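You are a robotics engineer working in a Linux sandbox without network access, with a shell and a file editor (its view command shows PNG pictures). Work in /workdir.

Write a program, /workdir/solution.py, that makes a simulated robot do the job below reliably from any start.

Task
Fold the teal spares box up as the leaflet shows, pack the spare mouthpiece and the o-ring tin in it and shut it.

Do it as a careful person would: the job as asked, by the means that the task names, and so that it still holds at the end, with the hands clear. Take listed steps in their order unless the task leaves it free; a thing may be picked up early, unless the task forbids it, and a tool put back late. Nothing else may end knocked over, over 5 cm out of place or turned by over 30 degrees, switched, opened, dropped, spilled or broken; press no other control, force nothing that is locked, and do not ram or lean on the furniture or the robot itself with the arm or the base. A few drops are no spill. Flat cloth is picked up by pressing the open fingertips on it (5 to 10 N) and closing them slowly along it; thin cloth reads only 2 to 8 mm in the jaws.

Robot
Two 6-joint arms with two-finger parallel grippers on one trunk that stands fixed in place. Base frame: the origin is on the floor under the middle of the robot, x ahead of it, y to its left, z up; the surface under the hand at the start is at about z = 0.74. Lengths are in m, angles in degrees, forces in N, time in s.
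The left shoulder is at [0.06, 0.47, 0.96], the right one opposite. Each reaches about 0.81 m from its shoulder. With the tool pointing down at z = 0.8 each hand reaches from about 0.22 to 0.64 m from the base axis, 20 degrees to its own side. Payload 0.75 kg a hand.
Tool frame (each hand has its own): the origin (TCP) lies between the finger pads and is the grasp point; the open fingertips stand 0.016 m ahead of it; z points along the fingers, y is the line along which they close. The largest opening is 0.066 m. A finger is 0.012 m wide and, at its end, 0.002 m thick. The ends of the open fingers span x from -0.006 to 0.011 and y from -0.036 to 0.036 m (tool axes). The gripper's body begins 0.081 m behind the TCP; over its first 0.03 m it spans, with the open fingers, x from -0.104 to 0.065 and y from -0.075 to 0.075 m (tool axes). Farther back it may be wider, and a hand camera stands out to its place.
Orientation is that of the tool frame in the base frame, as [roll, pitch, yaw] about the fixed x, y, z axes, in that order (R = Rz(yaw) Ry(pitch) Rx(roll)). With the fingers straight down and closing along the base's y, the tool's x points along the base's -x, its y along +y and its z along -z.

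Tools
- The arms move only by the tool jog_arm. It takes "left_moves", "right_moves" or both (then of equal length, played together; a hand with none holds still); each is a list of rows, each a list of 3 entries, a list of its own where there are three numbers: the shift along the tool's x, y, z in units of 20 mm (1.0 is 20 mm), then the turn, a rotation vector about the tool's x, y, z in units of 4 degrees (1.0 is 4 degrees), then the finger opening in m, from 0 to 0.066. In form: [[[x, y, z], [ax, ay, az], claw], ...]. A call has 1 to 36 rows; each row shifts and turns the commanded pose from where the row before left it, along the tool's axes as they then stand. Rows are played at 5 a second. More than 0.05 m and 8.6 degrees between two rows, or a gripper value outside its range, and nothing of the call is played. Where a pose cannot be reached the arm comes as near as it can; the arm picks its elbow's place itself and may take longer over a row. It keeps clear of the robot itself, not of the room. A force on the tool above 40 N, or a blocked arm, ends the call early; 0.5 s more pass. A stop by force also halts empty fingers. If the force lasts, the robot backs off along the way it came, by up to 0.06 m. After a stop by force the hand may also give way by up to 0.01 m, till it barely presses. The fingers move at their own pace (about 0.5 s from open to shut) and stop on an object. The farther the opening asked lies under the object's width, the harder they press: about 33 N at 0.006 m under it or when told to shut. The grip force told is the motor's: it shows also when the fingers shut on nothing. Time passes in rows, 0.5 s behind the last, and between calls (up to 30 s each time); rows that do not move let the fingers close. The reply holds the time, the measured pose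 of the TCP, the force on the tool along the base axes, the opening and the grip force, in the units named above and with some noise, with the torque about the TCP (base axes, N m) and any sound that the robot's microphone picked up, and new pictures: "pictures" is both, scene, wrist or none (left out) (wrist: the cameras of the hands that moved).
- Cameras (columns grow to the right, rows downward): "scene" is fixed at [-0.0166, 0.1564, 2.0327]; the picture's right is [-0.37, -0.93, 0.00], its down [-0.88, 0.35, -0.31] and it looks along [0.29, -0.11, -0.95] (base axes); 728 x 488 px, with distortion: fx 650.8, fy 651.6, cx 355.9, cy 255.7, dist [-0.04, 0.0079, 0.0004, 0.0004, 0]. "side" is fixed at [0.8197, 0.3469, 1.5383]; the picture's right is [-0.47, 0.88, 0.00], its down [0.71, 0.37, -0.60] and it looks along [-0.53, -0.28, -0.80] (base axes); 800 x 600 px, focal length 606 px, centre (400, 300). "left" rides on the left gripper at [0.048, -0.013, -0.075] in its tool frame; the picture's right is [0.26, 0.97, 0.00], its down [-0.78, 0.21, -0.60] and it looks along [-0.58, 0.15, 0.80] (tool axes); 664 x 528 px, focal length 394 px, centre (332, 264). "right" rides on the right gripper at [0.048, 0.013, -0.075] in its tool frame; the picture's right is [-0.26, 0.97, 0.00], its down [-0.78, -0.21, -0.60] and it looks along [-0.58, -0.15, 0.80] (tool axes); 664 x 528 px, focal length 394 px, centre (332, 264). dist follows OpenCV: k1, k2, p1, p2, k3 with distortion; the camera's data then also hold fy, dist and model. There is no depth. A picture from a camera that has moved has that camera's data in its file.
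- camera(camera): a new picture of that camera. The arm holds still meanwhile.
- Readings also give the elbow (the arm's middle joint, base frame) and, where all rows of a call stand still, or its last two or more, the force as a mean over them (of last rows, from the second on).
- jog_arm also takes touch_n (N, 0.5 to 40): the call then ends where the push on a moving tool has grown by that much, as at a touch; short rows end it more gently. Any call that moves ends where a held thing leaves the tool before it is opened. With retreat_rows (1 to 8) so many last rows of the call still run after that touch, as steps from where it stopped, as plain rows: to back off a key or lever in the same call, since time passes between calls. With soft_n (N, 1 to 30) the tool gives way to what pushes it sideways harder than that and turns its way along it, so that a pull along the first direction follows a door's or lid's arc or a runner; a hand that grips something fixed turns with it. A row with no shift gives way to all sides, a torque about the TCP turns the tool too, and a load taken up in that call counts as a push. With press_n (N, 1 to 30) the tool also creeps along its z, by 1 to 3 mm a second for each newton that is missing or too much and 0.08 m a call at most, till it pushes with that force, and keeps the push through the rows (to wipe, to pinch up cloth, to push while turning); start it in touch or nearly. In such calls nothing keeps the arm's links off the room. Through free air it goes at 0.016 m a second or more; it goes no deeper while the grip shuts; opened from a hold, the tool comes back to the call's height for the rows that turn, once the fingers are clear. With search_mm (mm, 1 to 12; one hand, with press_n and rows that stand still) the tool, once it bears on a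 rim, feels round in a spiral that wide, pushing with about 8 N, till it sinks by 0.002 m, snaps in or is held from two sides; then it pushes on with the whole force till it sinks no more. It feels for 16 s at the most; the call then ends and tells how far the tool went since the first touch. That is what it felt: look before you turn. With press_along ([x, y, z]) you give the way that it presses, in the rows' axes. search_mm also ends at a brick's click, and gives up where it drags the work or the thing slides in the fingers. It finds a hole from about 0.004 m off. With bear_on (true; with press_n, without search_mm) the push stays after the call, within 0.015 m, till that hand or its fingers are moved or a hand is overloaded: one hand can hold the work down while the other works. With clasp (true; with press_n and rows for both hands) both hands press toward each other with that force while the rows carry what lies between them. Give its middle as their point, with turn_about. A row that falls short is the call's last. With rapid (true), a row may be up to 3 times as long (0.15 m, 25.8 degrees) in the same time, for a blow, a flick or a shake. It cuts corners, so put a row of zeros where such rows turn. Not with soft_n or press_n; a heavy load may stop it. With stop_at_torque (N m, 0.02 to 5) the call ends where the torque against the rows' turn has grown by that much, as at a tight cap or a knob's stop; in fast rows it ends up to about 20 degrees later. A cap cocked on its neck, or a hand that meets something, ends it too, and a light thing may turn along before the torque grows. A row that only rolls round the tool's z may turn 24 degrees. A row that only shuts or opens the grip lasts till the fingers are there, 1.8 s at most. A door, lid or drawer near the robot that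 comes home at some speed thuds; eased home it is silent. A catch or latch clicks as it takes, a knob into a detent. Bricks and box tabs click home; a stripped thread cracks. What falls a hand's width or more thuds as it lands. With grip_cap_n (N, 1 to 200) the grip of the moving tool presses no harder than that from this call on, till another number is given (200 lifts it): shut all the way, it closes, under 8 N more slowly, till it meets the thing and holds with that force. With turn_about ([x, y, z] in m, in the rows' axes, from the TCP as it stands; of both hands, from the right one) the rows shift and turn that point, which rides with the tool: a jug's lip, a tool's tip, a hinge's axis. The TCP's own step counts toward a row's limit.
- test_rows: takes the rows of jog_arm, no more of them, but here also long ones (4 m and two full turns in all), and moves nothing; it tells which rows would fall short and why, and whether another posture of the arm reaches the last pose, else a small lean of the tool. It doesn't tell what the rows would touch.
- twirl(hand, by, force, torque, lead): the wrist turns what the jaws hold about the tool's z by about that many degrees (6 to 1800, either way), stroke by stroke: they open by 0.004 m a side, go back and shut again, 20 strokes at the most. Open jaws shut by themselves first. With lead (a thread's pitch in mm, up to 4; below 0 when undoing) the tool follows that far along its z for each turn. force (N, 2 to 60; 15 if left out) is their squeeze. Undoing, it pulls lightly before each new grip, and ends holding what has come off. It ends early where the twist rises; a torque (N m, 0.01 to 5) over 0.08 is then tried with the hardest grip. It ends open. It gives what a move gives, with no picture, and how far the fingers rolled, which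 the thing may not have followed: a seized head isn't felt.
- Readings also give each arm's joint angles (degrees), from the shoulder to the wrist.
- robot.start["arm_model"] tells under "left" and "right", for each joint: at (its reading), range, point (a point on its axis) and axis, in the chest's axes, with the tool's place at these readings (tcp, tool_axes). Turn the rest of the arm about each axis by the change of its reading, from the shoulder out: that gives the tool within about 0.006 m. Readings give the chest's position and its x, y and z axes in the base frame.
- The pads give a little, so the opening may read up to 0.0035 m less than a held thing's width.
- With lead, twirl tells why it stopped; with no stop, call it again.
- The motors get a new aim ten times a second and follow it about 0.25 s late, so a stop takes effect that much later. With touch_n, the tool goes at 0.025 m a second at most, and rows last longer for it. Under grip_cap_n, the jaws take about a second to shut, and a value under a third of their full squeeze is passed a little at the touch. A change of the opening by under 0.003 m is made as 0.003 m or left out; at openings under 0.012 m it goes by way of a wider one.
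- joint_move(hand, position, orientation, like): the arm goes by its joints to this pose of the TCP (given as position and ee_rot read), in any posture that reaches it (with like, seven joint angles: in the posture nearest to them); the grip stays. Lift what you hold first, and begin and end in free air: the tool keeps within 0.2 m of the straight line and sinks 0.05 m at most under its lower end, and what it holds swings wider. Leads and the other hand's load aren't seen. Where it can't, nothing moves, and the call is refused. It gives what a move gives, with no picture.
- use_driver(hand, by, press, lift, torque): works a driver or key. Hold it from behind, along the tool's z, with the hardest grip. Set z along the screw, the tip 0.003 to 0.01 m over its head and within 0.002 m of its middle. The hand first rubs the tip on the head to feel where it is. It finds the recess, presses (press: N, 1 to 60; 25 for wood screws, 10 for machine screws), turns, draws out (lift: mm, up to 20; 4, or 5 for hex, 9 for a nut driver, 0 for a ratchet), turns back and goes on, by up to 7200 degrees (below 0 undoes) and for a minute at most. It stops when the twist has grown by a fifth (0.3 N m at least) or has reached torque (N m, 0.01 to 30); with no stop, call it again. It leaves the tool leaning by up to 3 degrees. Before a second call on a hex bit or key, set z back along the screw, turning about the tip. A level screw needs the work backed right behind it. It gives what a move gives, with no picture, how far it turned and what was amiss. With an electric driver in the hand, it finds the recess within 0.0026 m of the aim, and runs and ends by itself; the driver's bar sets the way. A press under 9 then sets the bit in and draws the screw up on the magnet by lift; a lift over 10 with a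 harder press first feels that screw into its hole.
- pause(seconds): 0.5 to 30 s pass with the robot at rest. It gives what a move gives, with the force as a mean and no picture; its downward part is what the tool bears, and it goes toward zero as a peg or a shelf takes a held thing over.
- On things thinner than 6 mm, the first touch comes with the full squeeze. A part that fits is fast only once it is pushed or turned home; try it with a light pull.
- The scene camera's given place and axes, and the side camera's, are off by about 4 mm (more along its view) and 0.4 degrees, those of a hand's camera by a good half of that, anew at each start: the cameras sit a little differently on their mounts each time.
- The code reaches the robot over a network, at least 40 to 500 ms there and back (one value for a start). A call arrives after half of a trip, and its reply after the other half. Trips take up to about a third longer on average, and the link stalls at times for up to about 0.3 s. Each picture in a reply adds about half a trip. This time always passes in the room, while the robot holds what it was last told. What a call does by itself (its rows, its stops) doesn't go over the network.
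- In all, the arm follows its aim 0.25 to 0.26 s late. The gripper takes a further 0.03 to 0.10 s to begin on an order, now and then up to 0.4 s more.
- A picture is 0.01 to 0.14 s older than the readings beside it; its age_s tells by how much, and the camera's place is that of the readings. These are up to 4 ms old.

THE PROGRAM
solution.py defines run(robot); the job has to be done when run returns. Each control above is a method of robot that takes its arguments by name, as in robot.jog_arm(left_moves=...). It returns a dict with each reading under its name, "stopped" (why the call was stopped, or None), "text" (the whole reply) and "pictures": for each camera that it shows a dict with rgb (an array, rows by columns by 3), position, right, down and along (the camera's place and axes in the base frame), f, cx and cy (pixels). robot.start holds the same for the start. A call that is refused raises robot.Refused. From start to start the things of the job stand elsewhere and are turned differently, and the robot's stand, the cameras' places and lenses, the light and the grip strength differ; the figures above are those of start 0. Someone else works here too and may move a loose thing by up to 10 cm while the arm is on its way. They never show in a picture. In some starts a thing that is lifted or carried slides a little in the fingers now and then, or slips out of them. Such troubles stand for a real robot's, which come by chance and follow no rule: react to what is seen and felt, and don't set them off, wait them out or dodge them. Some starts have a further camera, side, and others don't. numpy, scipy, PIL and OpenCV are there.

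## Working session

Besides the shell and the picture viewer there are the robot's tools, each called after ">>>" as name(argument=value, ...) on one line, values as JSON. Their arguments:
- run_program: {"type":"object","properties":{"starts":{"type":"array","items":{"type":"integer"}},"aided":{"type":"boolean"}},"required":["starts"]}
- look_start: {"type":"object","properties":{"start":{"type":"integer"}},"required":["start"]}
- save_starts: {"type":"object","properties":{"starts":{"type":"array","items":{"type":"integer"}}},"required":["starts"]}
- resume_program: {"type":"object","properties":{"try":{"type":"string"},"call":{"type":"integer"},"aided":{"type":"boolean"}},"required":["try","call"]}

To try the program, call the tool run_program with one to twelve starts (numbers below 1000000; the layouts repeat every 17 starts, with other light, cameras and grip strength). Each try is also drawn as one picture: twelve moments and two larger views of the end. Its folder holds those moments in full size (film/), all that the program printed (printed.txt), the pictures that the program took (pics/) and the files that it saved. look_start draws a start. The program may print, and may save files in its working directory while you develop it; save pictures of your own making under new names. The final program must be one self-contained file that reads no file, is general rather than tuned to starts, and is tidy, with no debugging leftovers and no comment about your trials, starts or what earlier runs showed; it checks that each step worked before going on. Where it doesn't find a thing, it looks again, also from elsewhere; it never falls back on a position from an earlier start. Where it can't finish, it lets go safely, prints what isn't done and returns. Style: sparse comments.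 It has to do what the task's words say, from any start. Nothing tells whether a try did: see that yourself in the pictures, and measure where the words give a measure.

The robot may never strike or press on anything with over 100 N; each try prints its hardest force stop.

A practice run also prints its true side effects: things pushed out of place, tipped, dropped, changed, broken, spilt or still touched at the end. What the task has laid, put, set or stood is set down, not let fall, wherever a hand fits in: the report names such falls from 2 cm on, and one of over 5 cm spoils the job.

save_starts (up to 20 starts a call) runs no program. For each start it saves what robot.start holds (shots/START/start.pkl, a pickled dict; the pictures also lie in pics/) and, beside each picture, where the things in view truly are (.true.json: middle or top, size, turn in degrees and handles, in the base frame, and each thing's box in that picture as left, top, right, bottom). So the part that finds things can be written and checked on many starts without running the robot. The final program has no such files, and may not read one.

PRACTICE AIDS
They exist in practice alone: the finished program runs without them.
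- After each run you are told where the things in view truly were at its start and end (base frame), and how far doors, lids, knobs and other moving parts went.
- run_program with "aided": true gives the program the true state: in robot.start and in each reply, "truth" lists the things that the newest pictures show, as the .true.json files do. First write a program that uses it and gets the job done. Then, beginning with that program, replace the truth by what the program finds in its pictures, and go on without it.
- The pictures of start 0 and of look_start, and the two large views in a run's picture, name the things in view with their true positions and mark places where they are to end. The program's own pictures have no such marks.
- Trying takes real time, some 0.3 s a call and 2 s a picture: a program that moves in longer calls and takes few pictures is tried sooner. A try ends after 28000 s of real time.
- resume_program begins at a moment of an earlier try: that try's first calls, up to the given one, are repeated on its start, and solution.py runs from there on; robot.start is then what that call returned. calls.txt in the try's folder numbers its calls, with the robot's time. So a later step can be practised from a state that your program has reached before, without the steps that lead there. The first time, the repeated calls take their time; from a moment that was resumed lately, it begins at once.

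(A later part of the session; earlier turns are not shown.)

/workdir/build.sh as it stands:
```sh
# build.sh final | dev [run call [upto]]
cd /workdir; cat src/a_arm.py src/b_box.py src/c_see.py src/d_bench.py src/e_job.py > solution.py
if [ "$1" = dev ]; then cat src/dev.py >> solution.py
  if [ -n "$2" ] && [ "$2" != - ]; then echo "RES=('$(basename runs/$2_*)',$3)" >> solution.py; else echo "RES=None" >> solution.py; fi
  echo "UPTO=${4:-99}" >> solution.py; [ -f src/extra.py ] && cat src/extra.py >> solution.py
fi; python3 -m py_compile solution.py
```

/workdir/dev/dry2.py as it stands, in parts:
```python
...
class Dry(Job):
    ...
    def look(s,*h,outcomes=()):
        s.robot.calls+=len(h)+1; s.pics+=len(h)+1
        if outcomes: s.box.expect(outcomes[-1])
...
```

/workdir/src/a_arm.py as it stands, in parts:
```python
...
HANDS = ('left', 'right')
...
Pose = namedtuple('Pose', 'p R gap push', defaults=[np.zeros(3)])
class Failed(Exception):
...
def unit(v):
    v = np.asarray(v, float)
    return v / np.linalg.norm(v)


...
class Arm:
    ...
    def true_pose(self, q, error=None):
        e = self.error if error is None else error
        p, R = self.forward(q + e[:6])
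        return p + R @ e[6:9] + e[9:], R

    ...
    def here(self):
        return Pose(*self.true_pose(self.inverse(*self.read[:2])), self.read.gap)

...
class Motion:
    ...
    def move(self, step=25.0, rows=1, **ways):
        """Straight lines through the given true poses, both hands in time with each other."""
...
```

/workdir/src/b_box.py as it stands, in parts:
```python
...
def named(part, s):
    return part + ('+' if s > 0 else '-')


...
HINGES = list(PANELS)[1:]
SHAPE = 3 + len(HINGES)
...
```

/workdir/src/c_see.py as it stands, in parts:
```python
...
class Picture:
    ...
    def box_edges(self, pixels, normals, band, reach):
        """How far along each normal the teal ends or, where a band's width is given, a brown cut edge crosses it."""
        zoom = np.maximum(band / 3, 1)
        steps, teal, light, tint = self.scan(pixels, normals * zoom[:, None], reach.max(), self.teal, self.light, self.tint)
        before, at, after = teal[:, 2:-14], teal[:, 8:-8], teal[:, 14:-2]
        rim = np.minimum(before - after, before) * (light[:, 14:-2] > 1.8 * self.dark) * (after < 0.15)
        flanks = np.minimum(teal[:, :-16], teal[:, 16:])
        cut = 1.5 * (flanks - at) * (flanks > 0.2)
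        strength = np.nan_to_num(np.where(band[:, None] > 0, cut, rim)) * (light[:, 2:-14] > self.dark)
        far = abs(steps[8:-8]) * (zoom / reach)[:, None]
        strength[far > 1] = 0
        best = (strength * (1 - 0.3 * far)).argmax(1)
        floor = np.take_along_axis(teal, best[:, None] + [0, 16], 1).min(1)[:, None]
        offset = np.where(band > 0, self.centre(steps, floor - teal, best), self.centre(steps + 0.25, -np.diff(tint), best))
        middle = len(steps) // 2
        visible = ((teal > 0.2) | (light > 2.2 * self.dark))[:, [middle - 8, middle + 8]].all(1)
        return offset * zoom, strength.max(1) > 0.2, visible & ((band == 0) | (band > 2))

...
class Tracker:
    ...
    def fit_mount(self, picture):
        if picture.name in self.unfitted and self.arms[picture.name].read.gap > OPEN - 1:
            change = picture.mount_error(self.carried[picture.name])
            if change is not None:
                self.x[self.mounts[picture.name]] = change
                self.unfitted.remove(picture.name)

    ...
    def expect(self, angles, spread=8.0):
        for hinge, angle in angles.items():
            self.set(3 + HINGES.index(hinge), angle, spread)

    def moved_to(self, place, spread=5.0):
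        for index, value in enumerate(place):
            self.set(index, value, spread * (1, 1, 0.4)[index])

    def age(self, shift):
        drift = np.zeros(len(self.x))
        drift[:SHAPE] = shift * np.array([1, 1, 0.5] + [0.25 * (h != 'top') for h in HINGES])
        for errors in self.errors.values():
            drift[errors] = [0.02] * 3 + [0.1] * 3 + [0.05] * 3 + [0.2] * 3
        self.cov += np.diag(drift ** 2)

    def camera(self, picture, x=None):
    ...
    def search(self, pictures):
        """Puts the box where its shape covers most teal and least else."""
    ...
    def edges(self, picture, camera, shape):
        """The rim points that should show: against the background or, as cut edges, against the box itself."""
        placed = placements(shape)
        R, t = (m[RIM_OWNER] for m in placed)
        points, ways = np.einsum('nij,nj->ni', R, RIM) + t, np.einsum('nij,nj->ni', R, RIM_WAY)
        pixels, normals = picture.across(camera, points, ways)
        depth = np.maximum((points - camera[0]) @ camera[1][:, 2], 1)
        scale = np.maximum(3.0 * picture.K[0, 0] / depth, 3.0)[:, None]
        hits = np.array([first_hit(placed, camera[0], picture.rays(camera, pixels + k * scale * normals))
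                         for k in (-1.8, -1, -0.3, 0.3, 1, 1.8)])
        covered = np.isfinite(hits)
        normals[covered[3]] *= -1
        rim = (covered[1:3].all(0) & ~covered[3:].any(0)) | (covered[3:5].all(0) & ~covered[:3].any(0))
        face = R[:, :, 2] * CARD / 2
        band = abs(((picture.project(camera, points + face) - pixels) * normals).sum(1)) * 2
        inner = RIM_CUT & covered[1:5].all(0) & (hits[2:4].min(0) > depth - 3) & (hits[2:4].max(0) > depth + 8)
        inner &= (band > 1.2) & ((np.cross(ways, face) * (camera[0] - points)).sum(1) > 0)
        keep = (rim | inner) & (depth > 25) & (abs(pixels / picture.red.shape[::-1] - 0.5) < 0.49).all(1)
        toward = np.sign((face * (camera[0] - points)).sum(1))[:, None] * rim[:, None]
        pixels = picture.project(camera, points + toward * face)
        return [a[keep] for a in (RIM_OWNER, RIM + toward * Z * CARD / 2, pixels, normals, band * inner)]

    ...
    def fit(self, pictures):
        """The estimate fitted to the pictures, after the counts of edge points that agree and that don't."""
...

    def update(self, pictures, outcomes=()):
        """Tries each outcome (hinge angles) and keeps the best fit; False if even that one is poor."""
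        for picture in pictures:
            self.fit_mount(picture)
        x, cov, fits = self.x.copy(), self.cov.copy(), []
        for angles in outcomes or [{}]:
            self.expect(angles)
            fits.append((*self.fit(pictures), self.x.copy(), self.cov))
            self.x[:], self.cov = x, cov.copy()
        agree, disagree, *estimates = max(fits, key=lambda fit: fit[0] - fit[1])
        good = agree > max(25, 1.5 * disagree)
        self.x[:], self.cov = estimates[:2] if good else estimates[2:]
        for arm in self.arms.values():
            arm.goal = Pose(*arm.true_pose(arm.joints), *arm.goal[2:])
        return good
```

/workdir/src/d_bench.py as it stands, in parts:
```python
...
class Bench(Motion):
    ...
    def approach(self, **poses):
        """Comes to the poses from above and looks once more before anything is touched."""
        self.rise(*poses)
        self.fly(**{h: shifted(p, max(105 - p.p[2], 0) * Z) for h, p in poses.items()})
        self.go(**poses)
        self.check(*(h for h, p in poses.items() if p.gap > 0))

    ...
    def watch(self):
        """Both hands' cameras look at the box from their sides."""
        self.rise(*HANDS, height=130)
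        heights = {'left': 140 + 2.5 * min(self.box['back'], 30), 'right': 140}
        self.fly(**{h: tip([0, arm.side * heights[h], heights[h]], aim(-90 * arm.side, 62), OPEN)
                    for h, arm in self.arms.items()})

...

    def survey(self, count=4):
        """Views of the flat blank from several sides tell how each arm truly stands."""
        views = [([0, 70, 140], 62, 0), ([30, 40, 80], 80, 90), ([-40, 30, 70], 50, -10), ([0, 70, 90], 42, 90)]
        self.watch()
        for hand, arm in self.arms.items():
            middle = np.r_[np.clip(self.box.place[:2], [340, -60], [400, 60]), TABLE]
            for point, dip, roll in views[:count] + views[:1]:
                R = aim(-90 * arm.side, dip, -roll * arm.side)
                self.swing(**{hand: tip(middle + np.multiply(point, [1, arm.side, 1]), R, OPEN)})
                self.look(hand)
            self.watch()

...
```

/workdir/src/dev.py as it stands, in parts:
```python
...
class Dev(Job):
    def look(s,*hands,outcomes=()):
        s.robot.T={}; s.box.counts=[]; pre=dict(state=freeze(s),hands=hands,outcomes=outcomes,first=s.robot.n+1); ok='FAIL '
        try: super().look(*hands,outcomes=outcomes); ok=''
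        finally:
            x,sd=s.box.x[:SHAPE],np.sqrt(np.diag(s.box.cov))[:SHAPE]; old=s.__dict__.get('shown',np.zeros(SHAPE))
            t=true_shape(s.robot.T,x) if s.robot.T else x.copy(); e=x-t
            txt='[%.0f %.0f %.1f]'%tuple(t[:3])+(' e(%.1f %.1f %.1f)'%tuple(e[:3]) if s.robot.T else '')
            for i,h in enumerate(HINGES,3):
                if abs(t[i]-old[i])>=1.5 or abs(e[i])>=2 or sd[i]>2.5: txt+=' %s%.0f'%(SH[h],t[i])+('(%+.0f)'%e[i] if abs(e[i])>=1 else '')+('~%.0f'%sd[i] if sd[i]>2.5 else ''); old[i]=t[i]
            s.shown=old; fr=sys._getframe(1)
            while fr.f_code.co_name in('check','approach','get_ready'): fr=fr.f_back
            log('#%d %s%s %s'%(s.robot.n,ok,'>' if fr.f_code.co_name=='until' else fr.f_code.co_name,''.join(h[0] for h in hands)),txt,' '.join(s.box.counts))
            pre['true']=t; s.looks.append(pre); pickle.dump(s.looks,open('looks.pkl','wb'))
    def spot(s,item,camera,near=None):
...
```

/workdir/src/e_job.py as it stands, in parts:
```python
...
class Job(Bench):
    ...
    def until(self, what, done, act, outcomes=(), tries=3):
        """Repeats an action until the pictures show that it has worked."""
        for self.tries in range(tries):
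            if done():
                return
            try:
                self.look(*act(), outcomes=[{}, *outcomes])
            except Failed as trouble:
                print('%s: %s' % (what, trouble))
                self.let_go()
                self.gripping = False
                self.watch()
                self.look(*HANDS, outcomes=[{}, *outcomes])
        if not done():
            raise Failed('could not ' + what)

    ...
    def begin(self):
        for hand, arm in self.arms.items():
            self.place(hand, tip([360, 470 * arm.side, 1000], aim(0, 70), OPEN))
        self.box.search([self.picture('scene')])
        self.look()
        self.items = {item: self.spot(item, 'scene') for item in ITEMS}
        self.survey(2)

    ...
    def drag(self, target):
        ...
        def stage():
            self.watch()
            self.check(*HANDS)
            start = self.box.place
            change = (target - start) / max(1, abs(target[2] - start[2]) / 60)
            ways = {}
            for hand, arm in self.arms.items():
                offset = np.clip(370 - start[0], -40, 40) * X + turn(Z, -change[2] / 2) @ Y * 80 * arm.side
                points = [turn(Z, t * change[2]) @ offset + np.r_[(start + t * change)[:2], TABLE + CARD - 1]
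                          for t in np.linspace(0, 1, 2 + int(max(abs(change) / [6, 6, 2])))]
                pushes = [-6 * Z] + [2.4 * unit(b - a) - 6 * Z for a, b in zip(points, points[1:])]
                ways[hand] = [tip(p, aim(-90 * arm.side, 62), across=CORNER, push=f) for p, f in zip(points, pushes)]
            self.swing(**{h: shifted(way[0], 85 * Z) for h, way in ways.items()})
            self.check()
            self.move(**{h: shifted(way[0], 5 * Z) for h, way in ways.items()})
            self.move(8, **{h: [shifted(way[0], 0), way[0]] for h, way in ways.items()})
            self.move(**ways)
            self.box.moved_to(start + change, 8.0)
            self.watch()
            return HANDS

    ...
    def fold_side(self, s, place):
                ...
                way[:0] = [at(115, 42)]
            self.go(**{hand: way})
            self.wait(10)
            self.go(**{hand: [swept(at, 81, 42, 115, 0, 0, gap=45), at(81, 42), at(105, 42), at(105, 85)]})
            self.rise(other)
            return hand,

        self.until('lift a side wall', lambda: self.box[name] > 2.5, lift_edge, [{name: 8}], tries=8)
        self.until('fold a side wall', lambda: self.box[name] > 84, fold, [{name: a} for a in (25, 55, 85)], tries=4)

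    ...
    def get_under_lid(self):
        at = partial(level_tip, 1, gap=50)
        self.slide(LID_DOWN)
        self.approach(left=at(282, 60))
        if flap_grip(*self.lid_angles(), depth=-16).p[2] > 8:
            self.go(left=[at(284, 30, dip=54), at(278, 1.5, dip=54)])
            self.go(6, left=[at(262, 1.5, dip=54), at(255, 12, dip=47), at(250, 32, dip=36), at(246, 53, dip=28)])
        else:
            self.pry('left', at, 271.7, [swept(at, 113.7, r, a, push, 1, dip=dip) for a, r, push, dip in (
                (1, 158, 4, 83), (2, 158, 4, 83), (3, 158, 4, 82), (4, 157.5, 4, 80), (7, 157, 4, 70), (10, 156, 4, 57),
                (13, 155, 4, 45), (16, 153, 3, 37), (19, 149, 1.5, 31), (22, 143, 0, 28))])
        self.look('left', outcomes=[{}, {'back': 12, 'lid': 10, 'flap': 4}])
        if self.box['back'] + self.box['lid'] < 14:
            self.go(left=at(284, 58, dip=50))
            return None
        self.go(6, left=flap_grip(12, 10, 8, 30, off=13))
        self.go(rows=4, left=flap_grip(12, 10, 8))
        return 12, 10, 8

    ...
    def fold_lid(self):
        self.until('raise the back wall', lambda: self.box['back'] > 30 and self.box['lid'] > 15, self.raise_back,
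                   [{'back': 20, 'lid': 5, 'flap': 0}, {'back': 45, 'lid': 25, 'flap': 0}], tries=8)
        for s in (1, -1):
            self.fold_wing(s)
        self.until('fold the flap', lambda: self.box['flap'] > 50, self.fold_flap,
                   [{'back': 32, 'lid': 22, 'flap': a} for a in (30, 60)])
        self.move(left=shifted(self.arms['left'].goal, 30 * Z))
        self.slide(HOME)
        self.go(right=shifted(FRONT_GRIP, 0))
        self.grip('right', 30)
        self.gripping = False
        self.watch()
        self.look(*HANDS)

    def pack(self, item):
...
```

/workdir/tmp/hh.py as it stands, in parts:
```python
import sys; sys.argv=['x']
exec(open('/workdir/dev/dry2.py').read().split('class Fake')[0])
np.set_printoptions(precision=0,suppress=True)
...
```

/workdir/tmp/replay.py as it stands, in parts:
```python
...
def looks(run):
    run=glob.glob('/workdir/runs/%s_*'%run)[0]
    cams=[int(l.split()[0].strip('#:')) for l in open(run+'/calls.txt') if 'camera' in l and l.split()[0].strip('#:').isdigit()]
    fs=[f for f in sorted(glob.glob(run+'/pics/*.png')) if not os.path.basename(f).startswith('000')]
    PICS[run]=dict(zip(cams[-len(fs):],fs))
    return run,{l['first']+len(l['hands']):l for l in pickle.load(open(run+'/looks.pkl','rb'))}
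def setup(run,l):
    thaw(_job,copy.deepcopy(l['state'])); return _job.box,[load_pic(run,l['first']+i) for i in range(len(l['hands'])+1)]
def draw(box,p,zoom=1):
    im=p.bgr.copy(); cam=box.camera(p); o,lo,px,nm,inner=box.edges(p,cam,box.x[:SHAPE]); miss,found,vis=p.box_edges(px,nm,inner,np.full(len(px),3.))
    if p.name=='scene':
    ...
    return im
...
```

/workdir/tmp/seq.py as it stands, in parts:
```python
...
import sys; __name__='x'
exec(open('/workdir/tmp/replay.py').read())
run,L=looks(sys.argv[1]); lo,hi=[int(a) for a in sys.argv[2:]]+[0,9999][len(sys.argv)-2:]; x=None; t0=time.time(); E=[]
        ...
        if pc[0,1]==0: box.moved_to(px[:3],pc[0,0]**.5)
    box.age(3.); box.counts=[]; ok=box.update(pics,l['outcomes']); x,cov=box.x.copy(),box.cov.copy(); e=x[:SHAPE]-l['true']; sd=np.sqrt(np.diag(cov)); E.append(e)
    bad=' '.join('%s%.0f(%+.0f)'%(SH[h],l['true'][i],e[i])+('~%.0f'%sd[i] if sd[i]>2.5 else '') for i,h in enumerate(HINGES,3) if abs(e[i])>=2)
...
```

View /workdir/tmp/a.png

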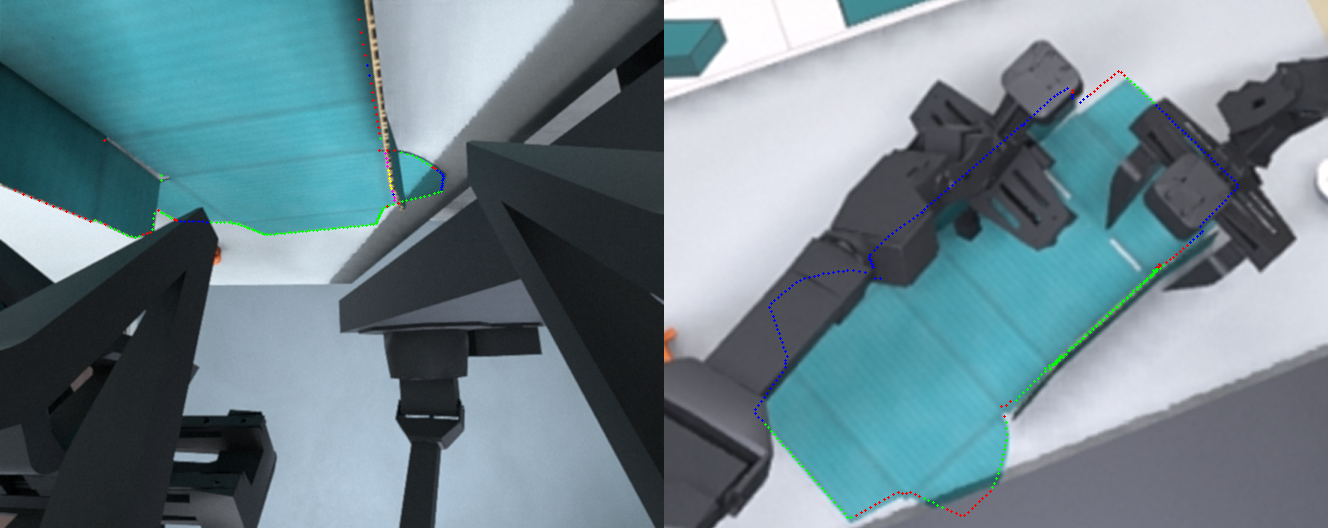

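```bash
cd /workdir; python3 - <<'E'
p='/workdir/src/c_see.py'; s=open(p).read()
s=s.replace("""        before, at, after = teal[:, 2:-14], teal[:, 8:-8], teal[:, 14:-2]
        rim = np.minimum(before - after, before) * (light[:, 14:-2] > 1.8 * self.dark) * (after < 0.15)
""","""        before, at, after = teal[:, 2:-14], teal[:, 8:-8], np.maximum(teal[:, 14:-2], teal[:, 16:])
        rim = (before - np.maximum(after, 0)) * (light[:, 16:] > 1.8 * self.dark) * (after < 0.15)
""").replace("* (light[:, 2:-14] > self.dark)\n","* (light[:, 2:-14] > 0.7 * self.dark)\n")
a=s.index("    def update(")
s=s[:a]+'''    def update(self, pictures, outcomes=()):
        """Keeps the outcome (hinge angles) that fits best, with the box moved as little as need be."""
        for picture in pictures:
            self.fit_mount(picture)
        self.age()
        x, cov, fits = self.x.copy(), self.cov.copy(), []
        for shift in (1.0, 4.0, 15.0):
            for angles in outcomes or [{}]:
                self.cov[:3, :3] += np.diag(np.square([shift, shift, shift / 2]))
                self.expect(angles)
                fits.append(self.fit(pictures))
                self.x[:], self.cov = x, cov.copy()
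            agree, disagree, *estimate = max(fits, key=lambda fit: fit[0] - fit[1])
            if disagree < 0.15 * agree:
                break
        if agree < max(25, 2 * disagree):
            return False
        self.x[:], self.cov = estimate
        for arm in self.arms.values():
            arm.goal = Pose(*arm.true_pose(arm.joints), *arm.goal[2:])
        return True
'''
s=s.replace("""    def age(self, shift):
        drift = np.zeros(len(self.x))
        drift[:SHAPE] = shift * np.array([1, 1, 0.5] + [0.25 * (h != 'top') for h in HINGES])
""","""    def age(self):
        drift = np.zeros(len(self.x))
        drift[3:SHAPE] = [0.75 * (h != 'top') for h in HINGES]
""")
open(p,'w').write(s)

p='/workdir/src/d_bench.py'; s=open(p).read()
a=s.index("    def look("); b=s.index("    def survey(")
s=s[:a]+'''    def look(self, *cameras, outcomes=()):
        """Brings the estimate up to date; if the pictures don't fit it, the box is sought anew."""
        pictures = {camera: self.picture(camera) for camera in cameras}
        if self.box.update(list(pictures.values()), outcomes):
            return
        pictures['scene'] = pictures.get('scene') or self.picture('scene')
        before = self.box.place
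        self.box.search([pictures['scene']])
        if not self.box.update(list(pictures.values()), outcomes):
            self.box.moved_to(before)
            raise Failed('the box was not recognised')

    def check(self, *cameras):
        before = self.box.place
        self.look(*cameras)
        if (abs(self.box.place - before) > [20, 20, 8]).any():
            raise Failed('the box has moved')

'''+s[b:]
s=s.replace("self.check(*(h for h, p in poses.items() if p.gap > 0))","self.check(*[h for h, p in poses.items() if p.gap > 0] or ['scene'])")
open(p,'w').write(s)

p='/workdir/src/e_job.py'; s=open(p).read()
s=s.replace("self.look(*act(), outcomes=","self.look(*act(), 'scene', outcomes=").replace("self.look(*HANDS, outcomes=","self.look(*HANDS, 'scene', outcomes=")
s=s.replace("        self.look()\n","        self.look('scene')\n").replace("self.look('left', outcomes","self.look('left', 'scene', outcomes").replace("        self.look(*HANDS)\n","        self.look(*HANDS, 'scene')\n")
s=s.replace("""            self.watch()
            self.check(*HANDS)
            start = self.box.place
""","""            self.watch()
            start = self.box.place
""").replace("            self.check()\n","            self.check('scene')\n").replace("2.4 * unit(b - a)","3.5 * unit(b - a)")
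s=s.replace("""            self.move(**ways)
""","""            self.move(**ways)
            lags = {h: (way[-1].p - self.arms[h].here().p) * [1, 1, 0] for h, way in ways.items()}
            self.move(4, **{h: way[-1]._replace(p=way[-1].p + np.clip(lags[h], -15, 15)) for h, way in ways.items()})
""")
s=s.replace("""[{name: a} for a in (25, 55, 85)], tries=4)""","""
                   [{name: a, named('front ear', s): -5, named('back ear', s): -5} for a in (25, 55, 85)], tries=4)""").replace("fold, \n","fold,\n")
open(p,'w').write(s)

p='/workdir/src/dev.py'; s=open(p).read()
s=s.replace("pre['true']=t;","pre['true']=t; pre['last']=s.robot.n;")
open(p,'w').write(s)
p='/workdir/tmp/replay.py'; s=open(p).read()
s=s.replace("{l['first']+len(l['hands']):l for","{l.get('last',l['first']+len(l['hands'])):l for").replace("for i in range(len(l['hands'])+1)]","for i in range(len(l['hands'])+('last' not in l))]").replace("box.age(3.); ","")
open(p,'w').write(s)
p='/workdir/tmp/seq.py'; s=open(p).read(); s=s.replace("box.age(3.); ",""); open(p,'w').write(s)
p='/workdir/dev/dry2.py'; s=open(p).read(); s=s.replace("len(h)+1","len(h)"); open(p,'w').write(s)
E
python3 tmp/seq.py 039 | cut -c1-200
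```

```text
4   [ 2.8 -1.2 -0.3]  335/2
25 r  [ 0.5 -0.  -0.4]  295/5
49 l  [-0.6 -0.3 -0.2]  449/3
68 r  [-0.4 -0.4 -0.2]  343/5
75   [-0.2 -0.2 -0.2]  193/2
83 lr  [-1.4 -0.4 -0.2]  670/7
98 lr  [-1.8 -0.3 -0.2]  653/12
103 l  [-1.6 -0.1 -0.3]  401/22
120 r  [-1.6  0.4 -0.3]  376/26
139 l  [-1.4  0.4 -0.3]  375/30
149 l  [-1.6  0.3 -0.3]  356/47 371/33
163 l  [-1.4  0.8 -0.3] F+-4(+3) B+-4(+3) 296/117 297/118 373/33 373/33
168 r  [-1.5  0.6 -0.4] F+-4(+3) B+-4(+3) 278/32
178 r  [-1.3  0.3 -0.3] F+-4(+3) B+-4(+3) 259/50 268/29
183 r  [-1.4  0.4 -0.3] F+-4(+3) B+-4(+3) 266/36
192 r  [4.3 2.3 0.7] S+86(+2) F+-4(+3) S-87(-4) F--7(+2) B--7(+5) 209/132 202/124 317/114 293/115 208/132 201/124 355/85 314/67 208/132 329/52 325/72 311/68
197 lr  [ 0.2  1.2 -0.3] S-88(-2) B--7(+4) 525/157 529/156 529/143
199   [6.1 3.5 1.1] B--7(+3) 142/102 184/46 184/45
207 lr  [-2.2  1.3 -0.3]  678/39
222 lr  [-2.9  1.4 -0.4]  699/40
229   [-3.   1.3 -0.4]  218/7
237 lr  [-3.3  1.2 -0.4]  703/32
252 lr  [-3.8  1.7 -0.4]  703/35
257 r  [-3.9  1.7 -0.4]  419/11
268 r  [-4.1  1.5 -0.5]  306/45 310/42 331/43
284 r  [-4.4  1.3 -0.5]  311/61 324/86 341/63 309/59 324/86 341/63 309/59 324/86 342/63
300 r POOR [-3.9  3.9 -0.5] IW6(-6) S-82(+4) F-69(+19) 241/153 256/138 256/138 241/153 255/139 256/139 251/166 254/140 252/140
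305 r POOR [-3.9  3.9 -0.5] IW6(-5) S-82(+4) F-69(+19) 236/153 236/147 235/147
316 r  [-4.5  2.  -0.4] W-0(+2) 313/80 296/97 313/80 313/80 297/98 313/80 313/80 296/97 313/80
rms [2.6 1.3 0.4 0.4 0.4 1.3 0.6 0.6 0.2 0.7 1.1 0.9 0.3 1.3 3.8 1.  1. ] 37s
```

```bash
cd /workdir; cat > tmp/dbg.py <<'E'
import sys; __name__='x'
exec(open('/workdir/tmp/replay.py').read())
run,L=looks('039'); x=None
for k,l in L.items():
    box,pics=setup(run,l)
    if x is not None:
        px,pc=box.x.copy(),box.cov.copy(); box.x[:]=x; box.cov=cov
        if pc[0,1]==0: box.moved_to(px[:3],pc[0,0]**.5)
    if k==192: break
    box.update(pics,l['outcomes']); x,cov=box.x.copy(),box.cov.copy()
pickle.dump((x,cov),open('/workdir/tmp/x192.pkl','wb'))
print(L[183]['true'],'\n',l['true'],'\n',x[:SHAPE])
box.x[3:SHAPE]=l['true'][3:]; box.x[:3]+=l['true'][:3]-L[183]['true'][:3]; rows=[draw(box,p) for p in pics]
box.x[:]=x; box.counts=[]; print(box.update(pics,[{'side-':85,'front ear-':-5,'back ear-':-5}]),box.counts,box.x[:SHAPE]-l['true']); rows+=[draw(box,p) for p in pics]
cv2.imwrite('/workdir/tmp/a.png',np.vstack([np.hstack(rows[i:i+2]) for i in range(0,len(rows),2)]))
E
python3 tmp/dbg.py
```

```text
[362.1  -9.5  20.8   0.1   0.3  -0.    0.    0.    0.1  86.2  -4.4  -4.4   0.1  11.1   0.2   0.3   0.4] 
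 [360.1  -9.5  20.8   0.    0.3  -0.   -0.    0.    0.1  86.1  -4.4  -4.4   0.1  86.7  -6.7  -6.6   0.5] 
 [360.7  -9.1  20.5   1.    0.    0.8  -1.    0.9   0.   86.9  -1.   -1.2   0.   10.8  -0.1  -0.3   0.3]
True ['301/69', '306/68', '308/68'] [ 5.3  2.5  0.5  1.2 -0.3  1.  -0.5  0.9 -0.8  2.   3.3 -0.3  0.7 -4.1 -6.2  2.  -0.6]
```

View /workdir/tmp/a.png

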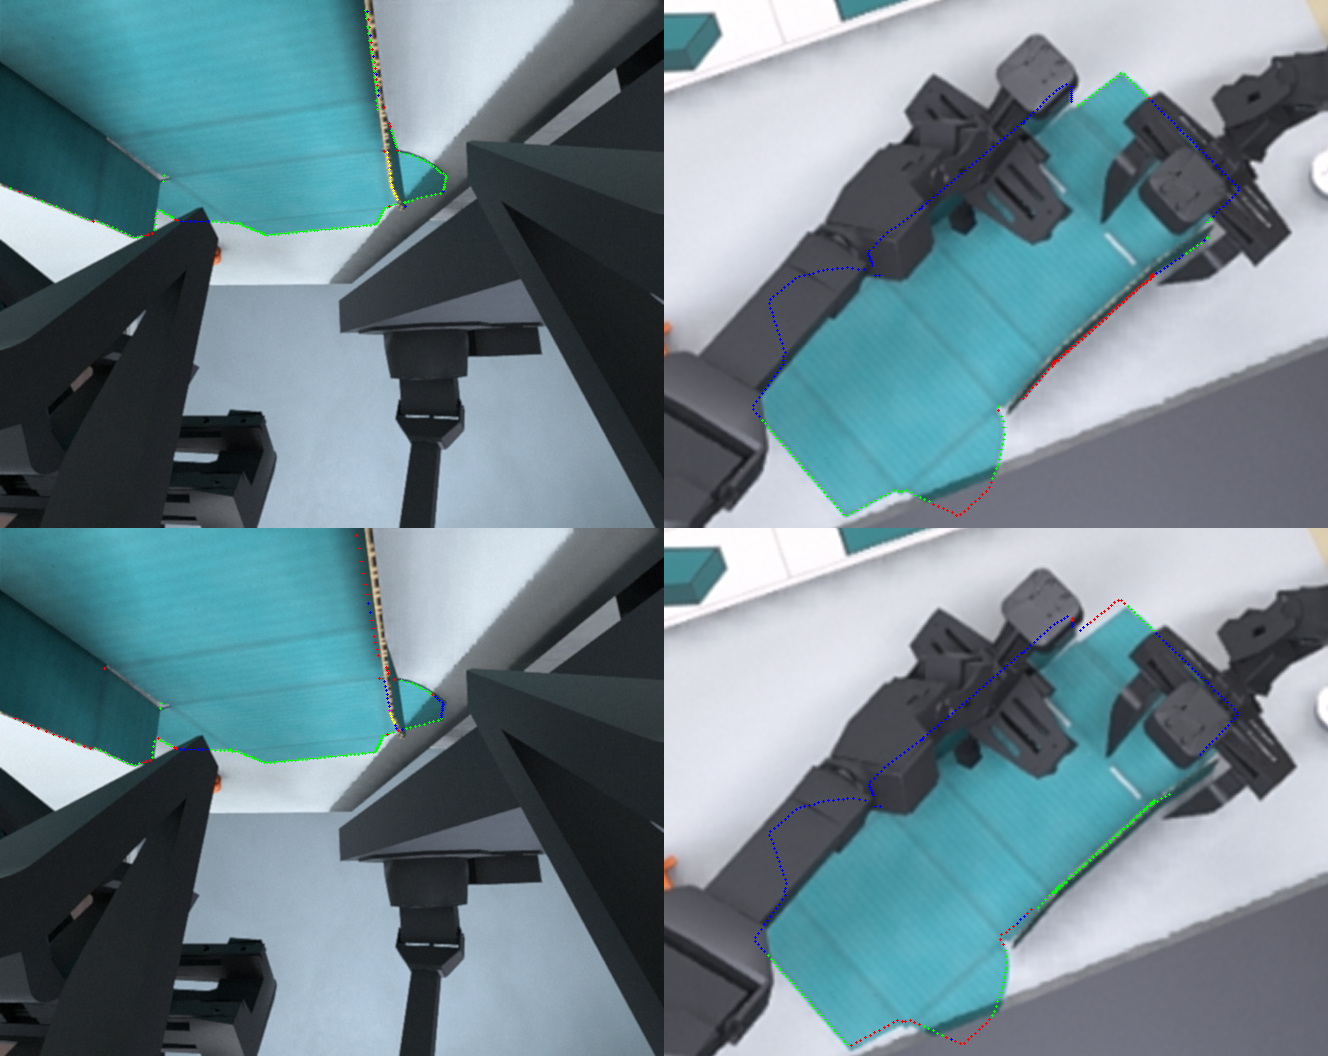

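```bash
cd /workdir; python3 - <<'E'
p='/workdir/src/c_see.py'; s=open(p).read()
s=s.replace("""        keep = (rim | inner) & (depth > 25)""","""        facing = (R[:, :, 2] * (camera[0] - points)).sum(1)
        rim &= (abs(facing) * 50 * picture.K[0, 0] > 8 * depth ** 2) | (band > 2)
        keep = (rim | inner) & (depth > 25)""").replace("toward = np.sign((face * (camera[0] - points)).sum(1))[:, None] * rim[:, None]","toward = (np.sign(facing) * rim)[:, None]")
open(p,'w').write(s)
E
python3 tmp/seq.py 039 | tail -17 | cut -c1-160; sh build.sh dev 039 68; python3 dev/dry2.py 0 | head -3
```

```text
168 r  [-1.5  0.6 -0.4] F+-4(+4) B+-4(+3) 277/31
178 r  [-1.3  0.3 -0.3] F+-4(+4) B+-4(+3) 258/49 267/28
183 r  [-1.4  0.4 -0.3] F+-4(+4) B+-4(+3) 265/35
192 r  [-0.7  0.6 -0.3] F+-4(+5) F--7(+7) B--7(+6) 208/133 201/125 285/80 285/80 207/133 200/125 283/83 284/81 207/134 204/106 283/82 285/81
207 lr  [-2.7  1.2 -0.4]  594/22
222 lr  [-3.3  1.3 -0.4]  615/34
229   [-3.4  1.2 -0.4]  150/1
237 lr  [-3.7  1.2 -0.5]  622/26
252 lr  [-4.2  1.7 -0.4]  619/25
257 r  [-4.3  1.6 -0.5]  354/10
268 r  [-4.5  1.3 -0.5]  238/41 241/37 266/36
284 r  [-4.7  1.2 -0.5] W-0(+2) 260/42 272/77 291/55 260/42 272/76 291/55 260/42 272/76 290/56
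289 r  [-5.1  1.3 -0.5] W-0(+2) 252/44 252/44 252/44
300 r  [-4.4  1.6 -0.5] IW6(-6) W-0(+2) 233/90 249/75 245/79 233/90 249/76 249/75 241/116 247/104 246/104
305 r  [-4.   1.4 -0.4] IW6(-5) W-0(+2) 246/55 246/55 246/55
316 r  [-4.8  1.5 -0.5] S-86(-3) W-0(+3) 256/63 256/65 270/50 255/64 255/66 269/51 255/64 255/66 269/51
rms [2.6 0.9 0.3 0.4 0.4 1.2 0.6 0.6 0.2 0.6 1.5 0.9 0.3 0.9 1.1 1.  1.1] 53s
layout 0 calls 403 rows 2205 pics 107
   fold.go 156 side+ {'lq5': 16, 'hh': 8}
   fold.go 158 side+ {'lq5': 17, 'hh': 11}
```

```bash
cd /workdir; ls; wc -l src/*.py; ls runs | tail -5
```

```text
__pycache__
build.sh
dev
mk.sh
old
pics
runs
shots
solution.py
src
start0
tmp
  231 src/a_arm.py
   96 src/b_box.py
  321 src/c_see.py
  154 src/d_bench.py
  105 src/dev.py
  452 src/e_job.py
 1359 total
035_start0
036_start0
037_start0
038_start0
039_start0
```

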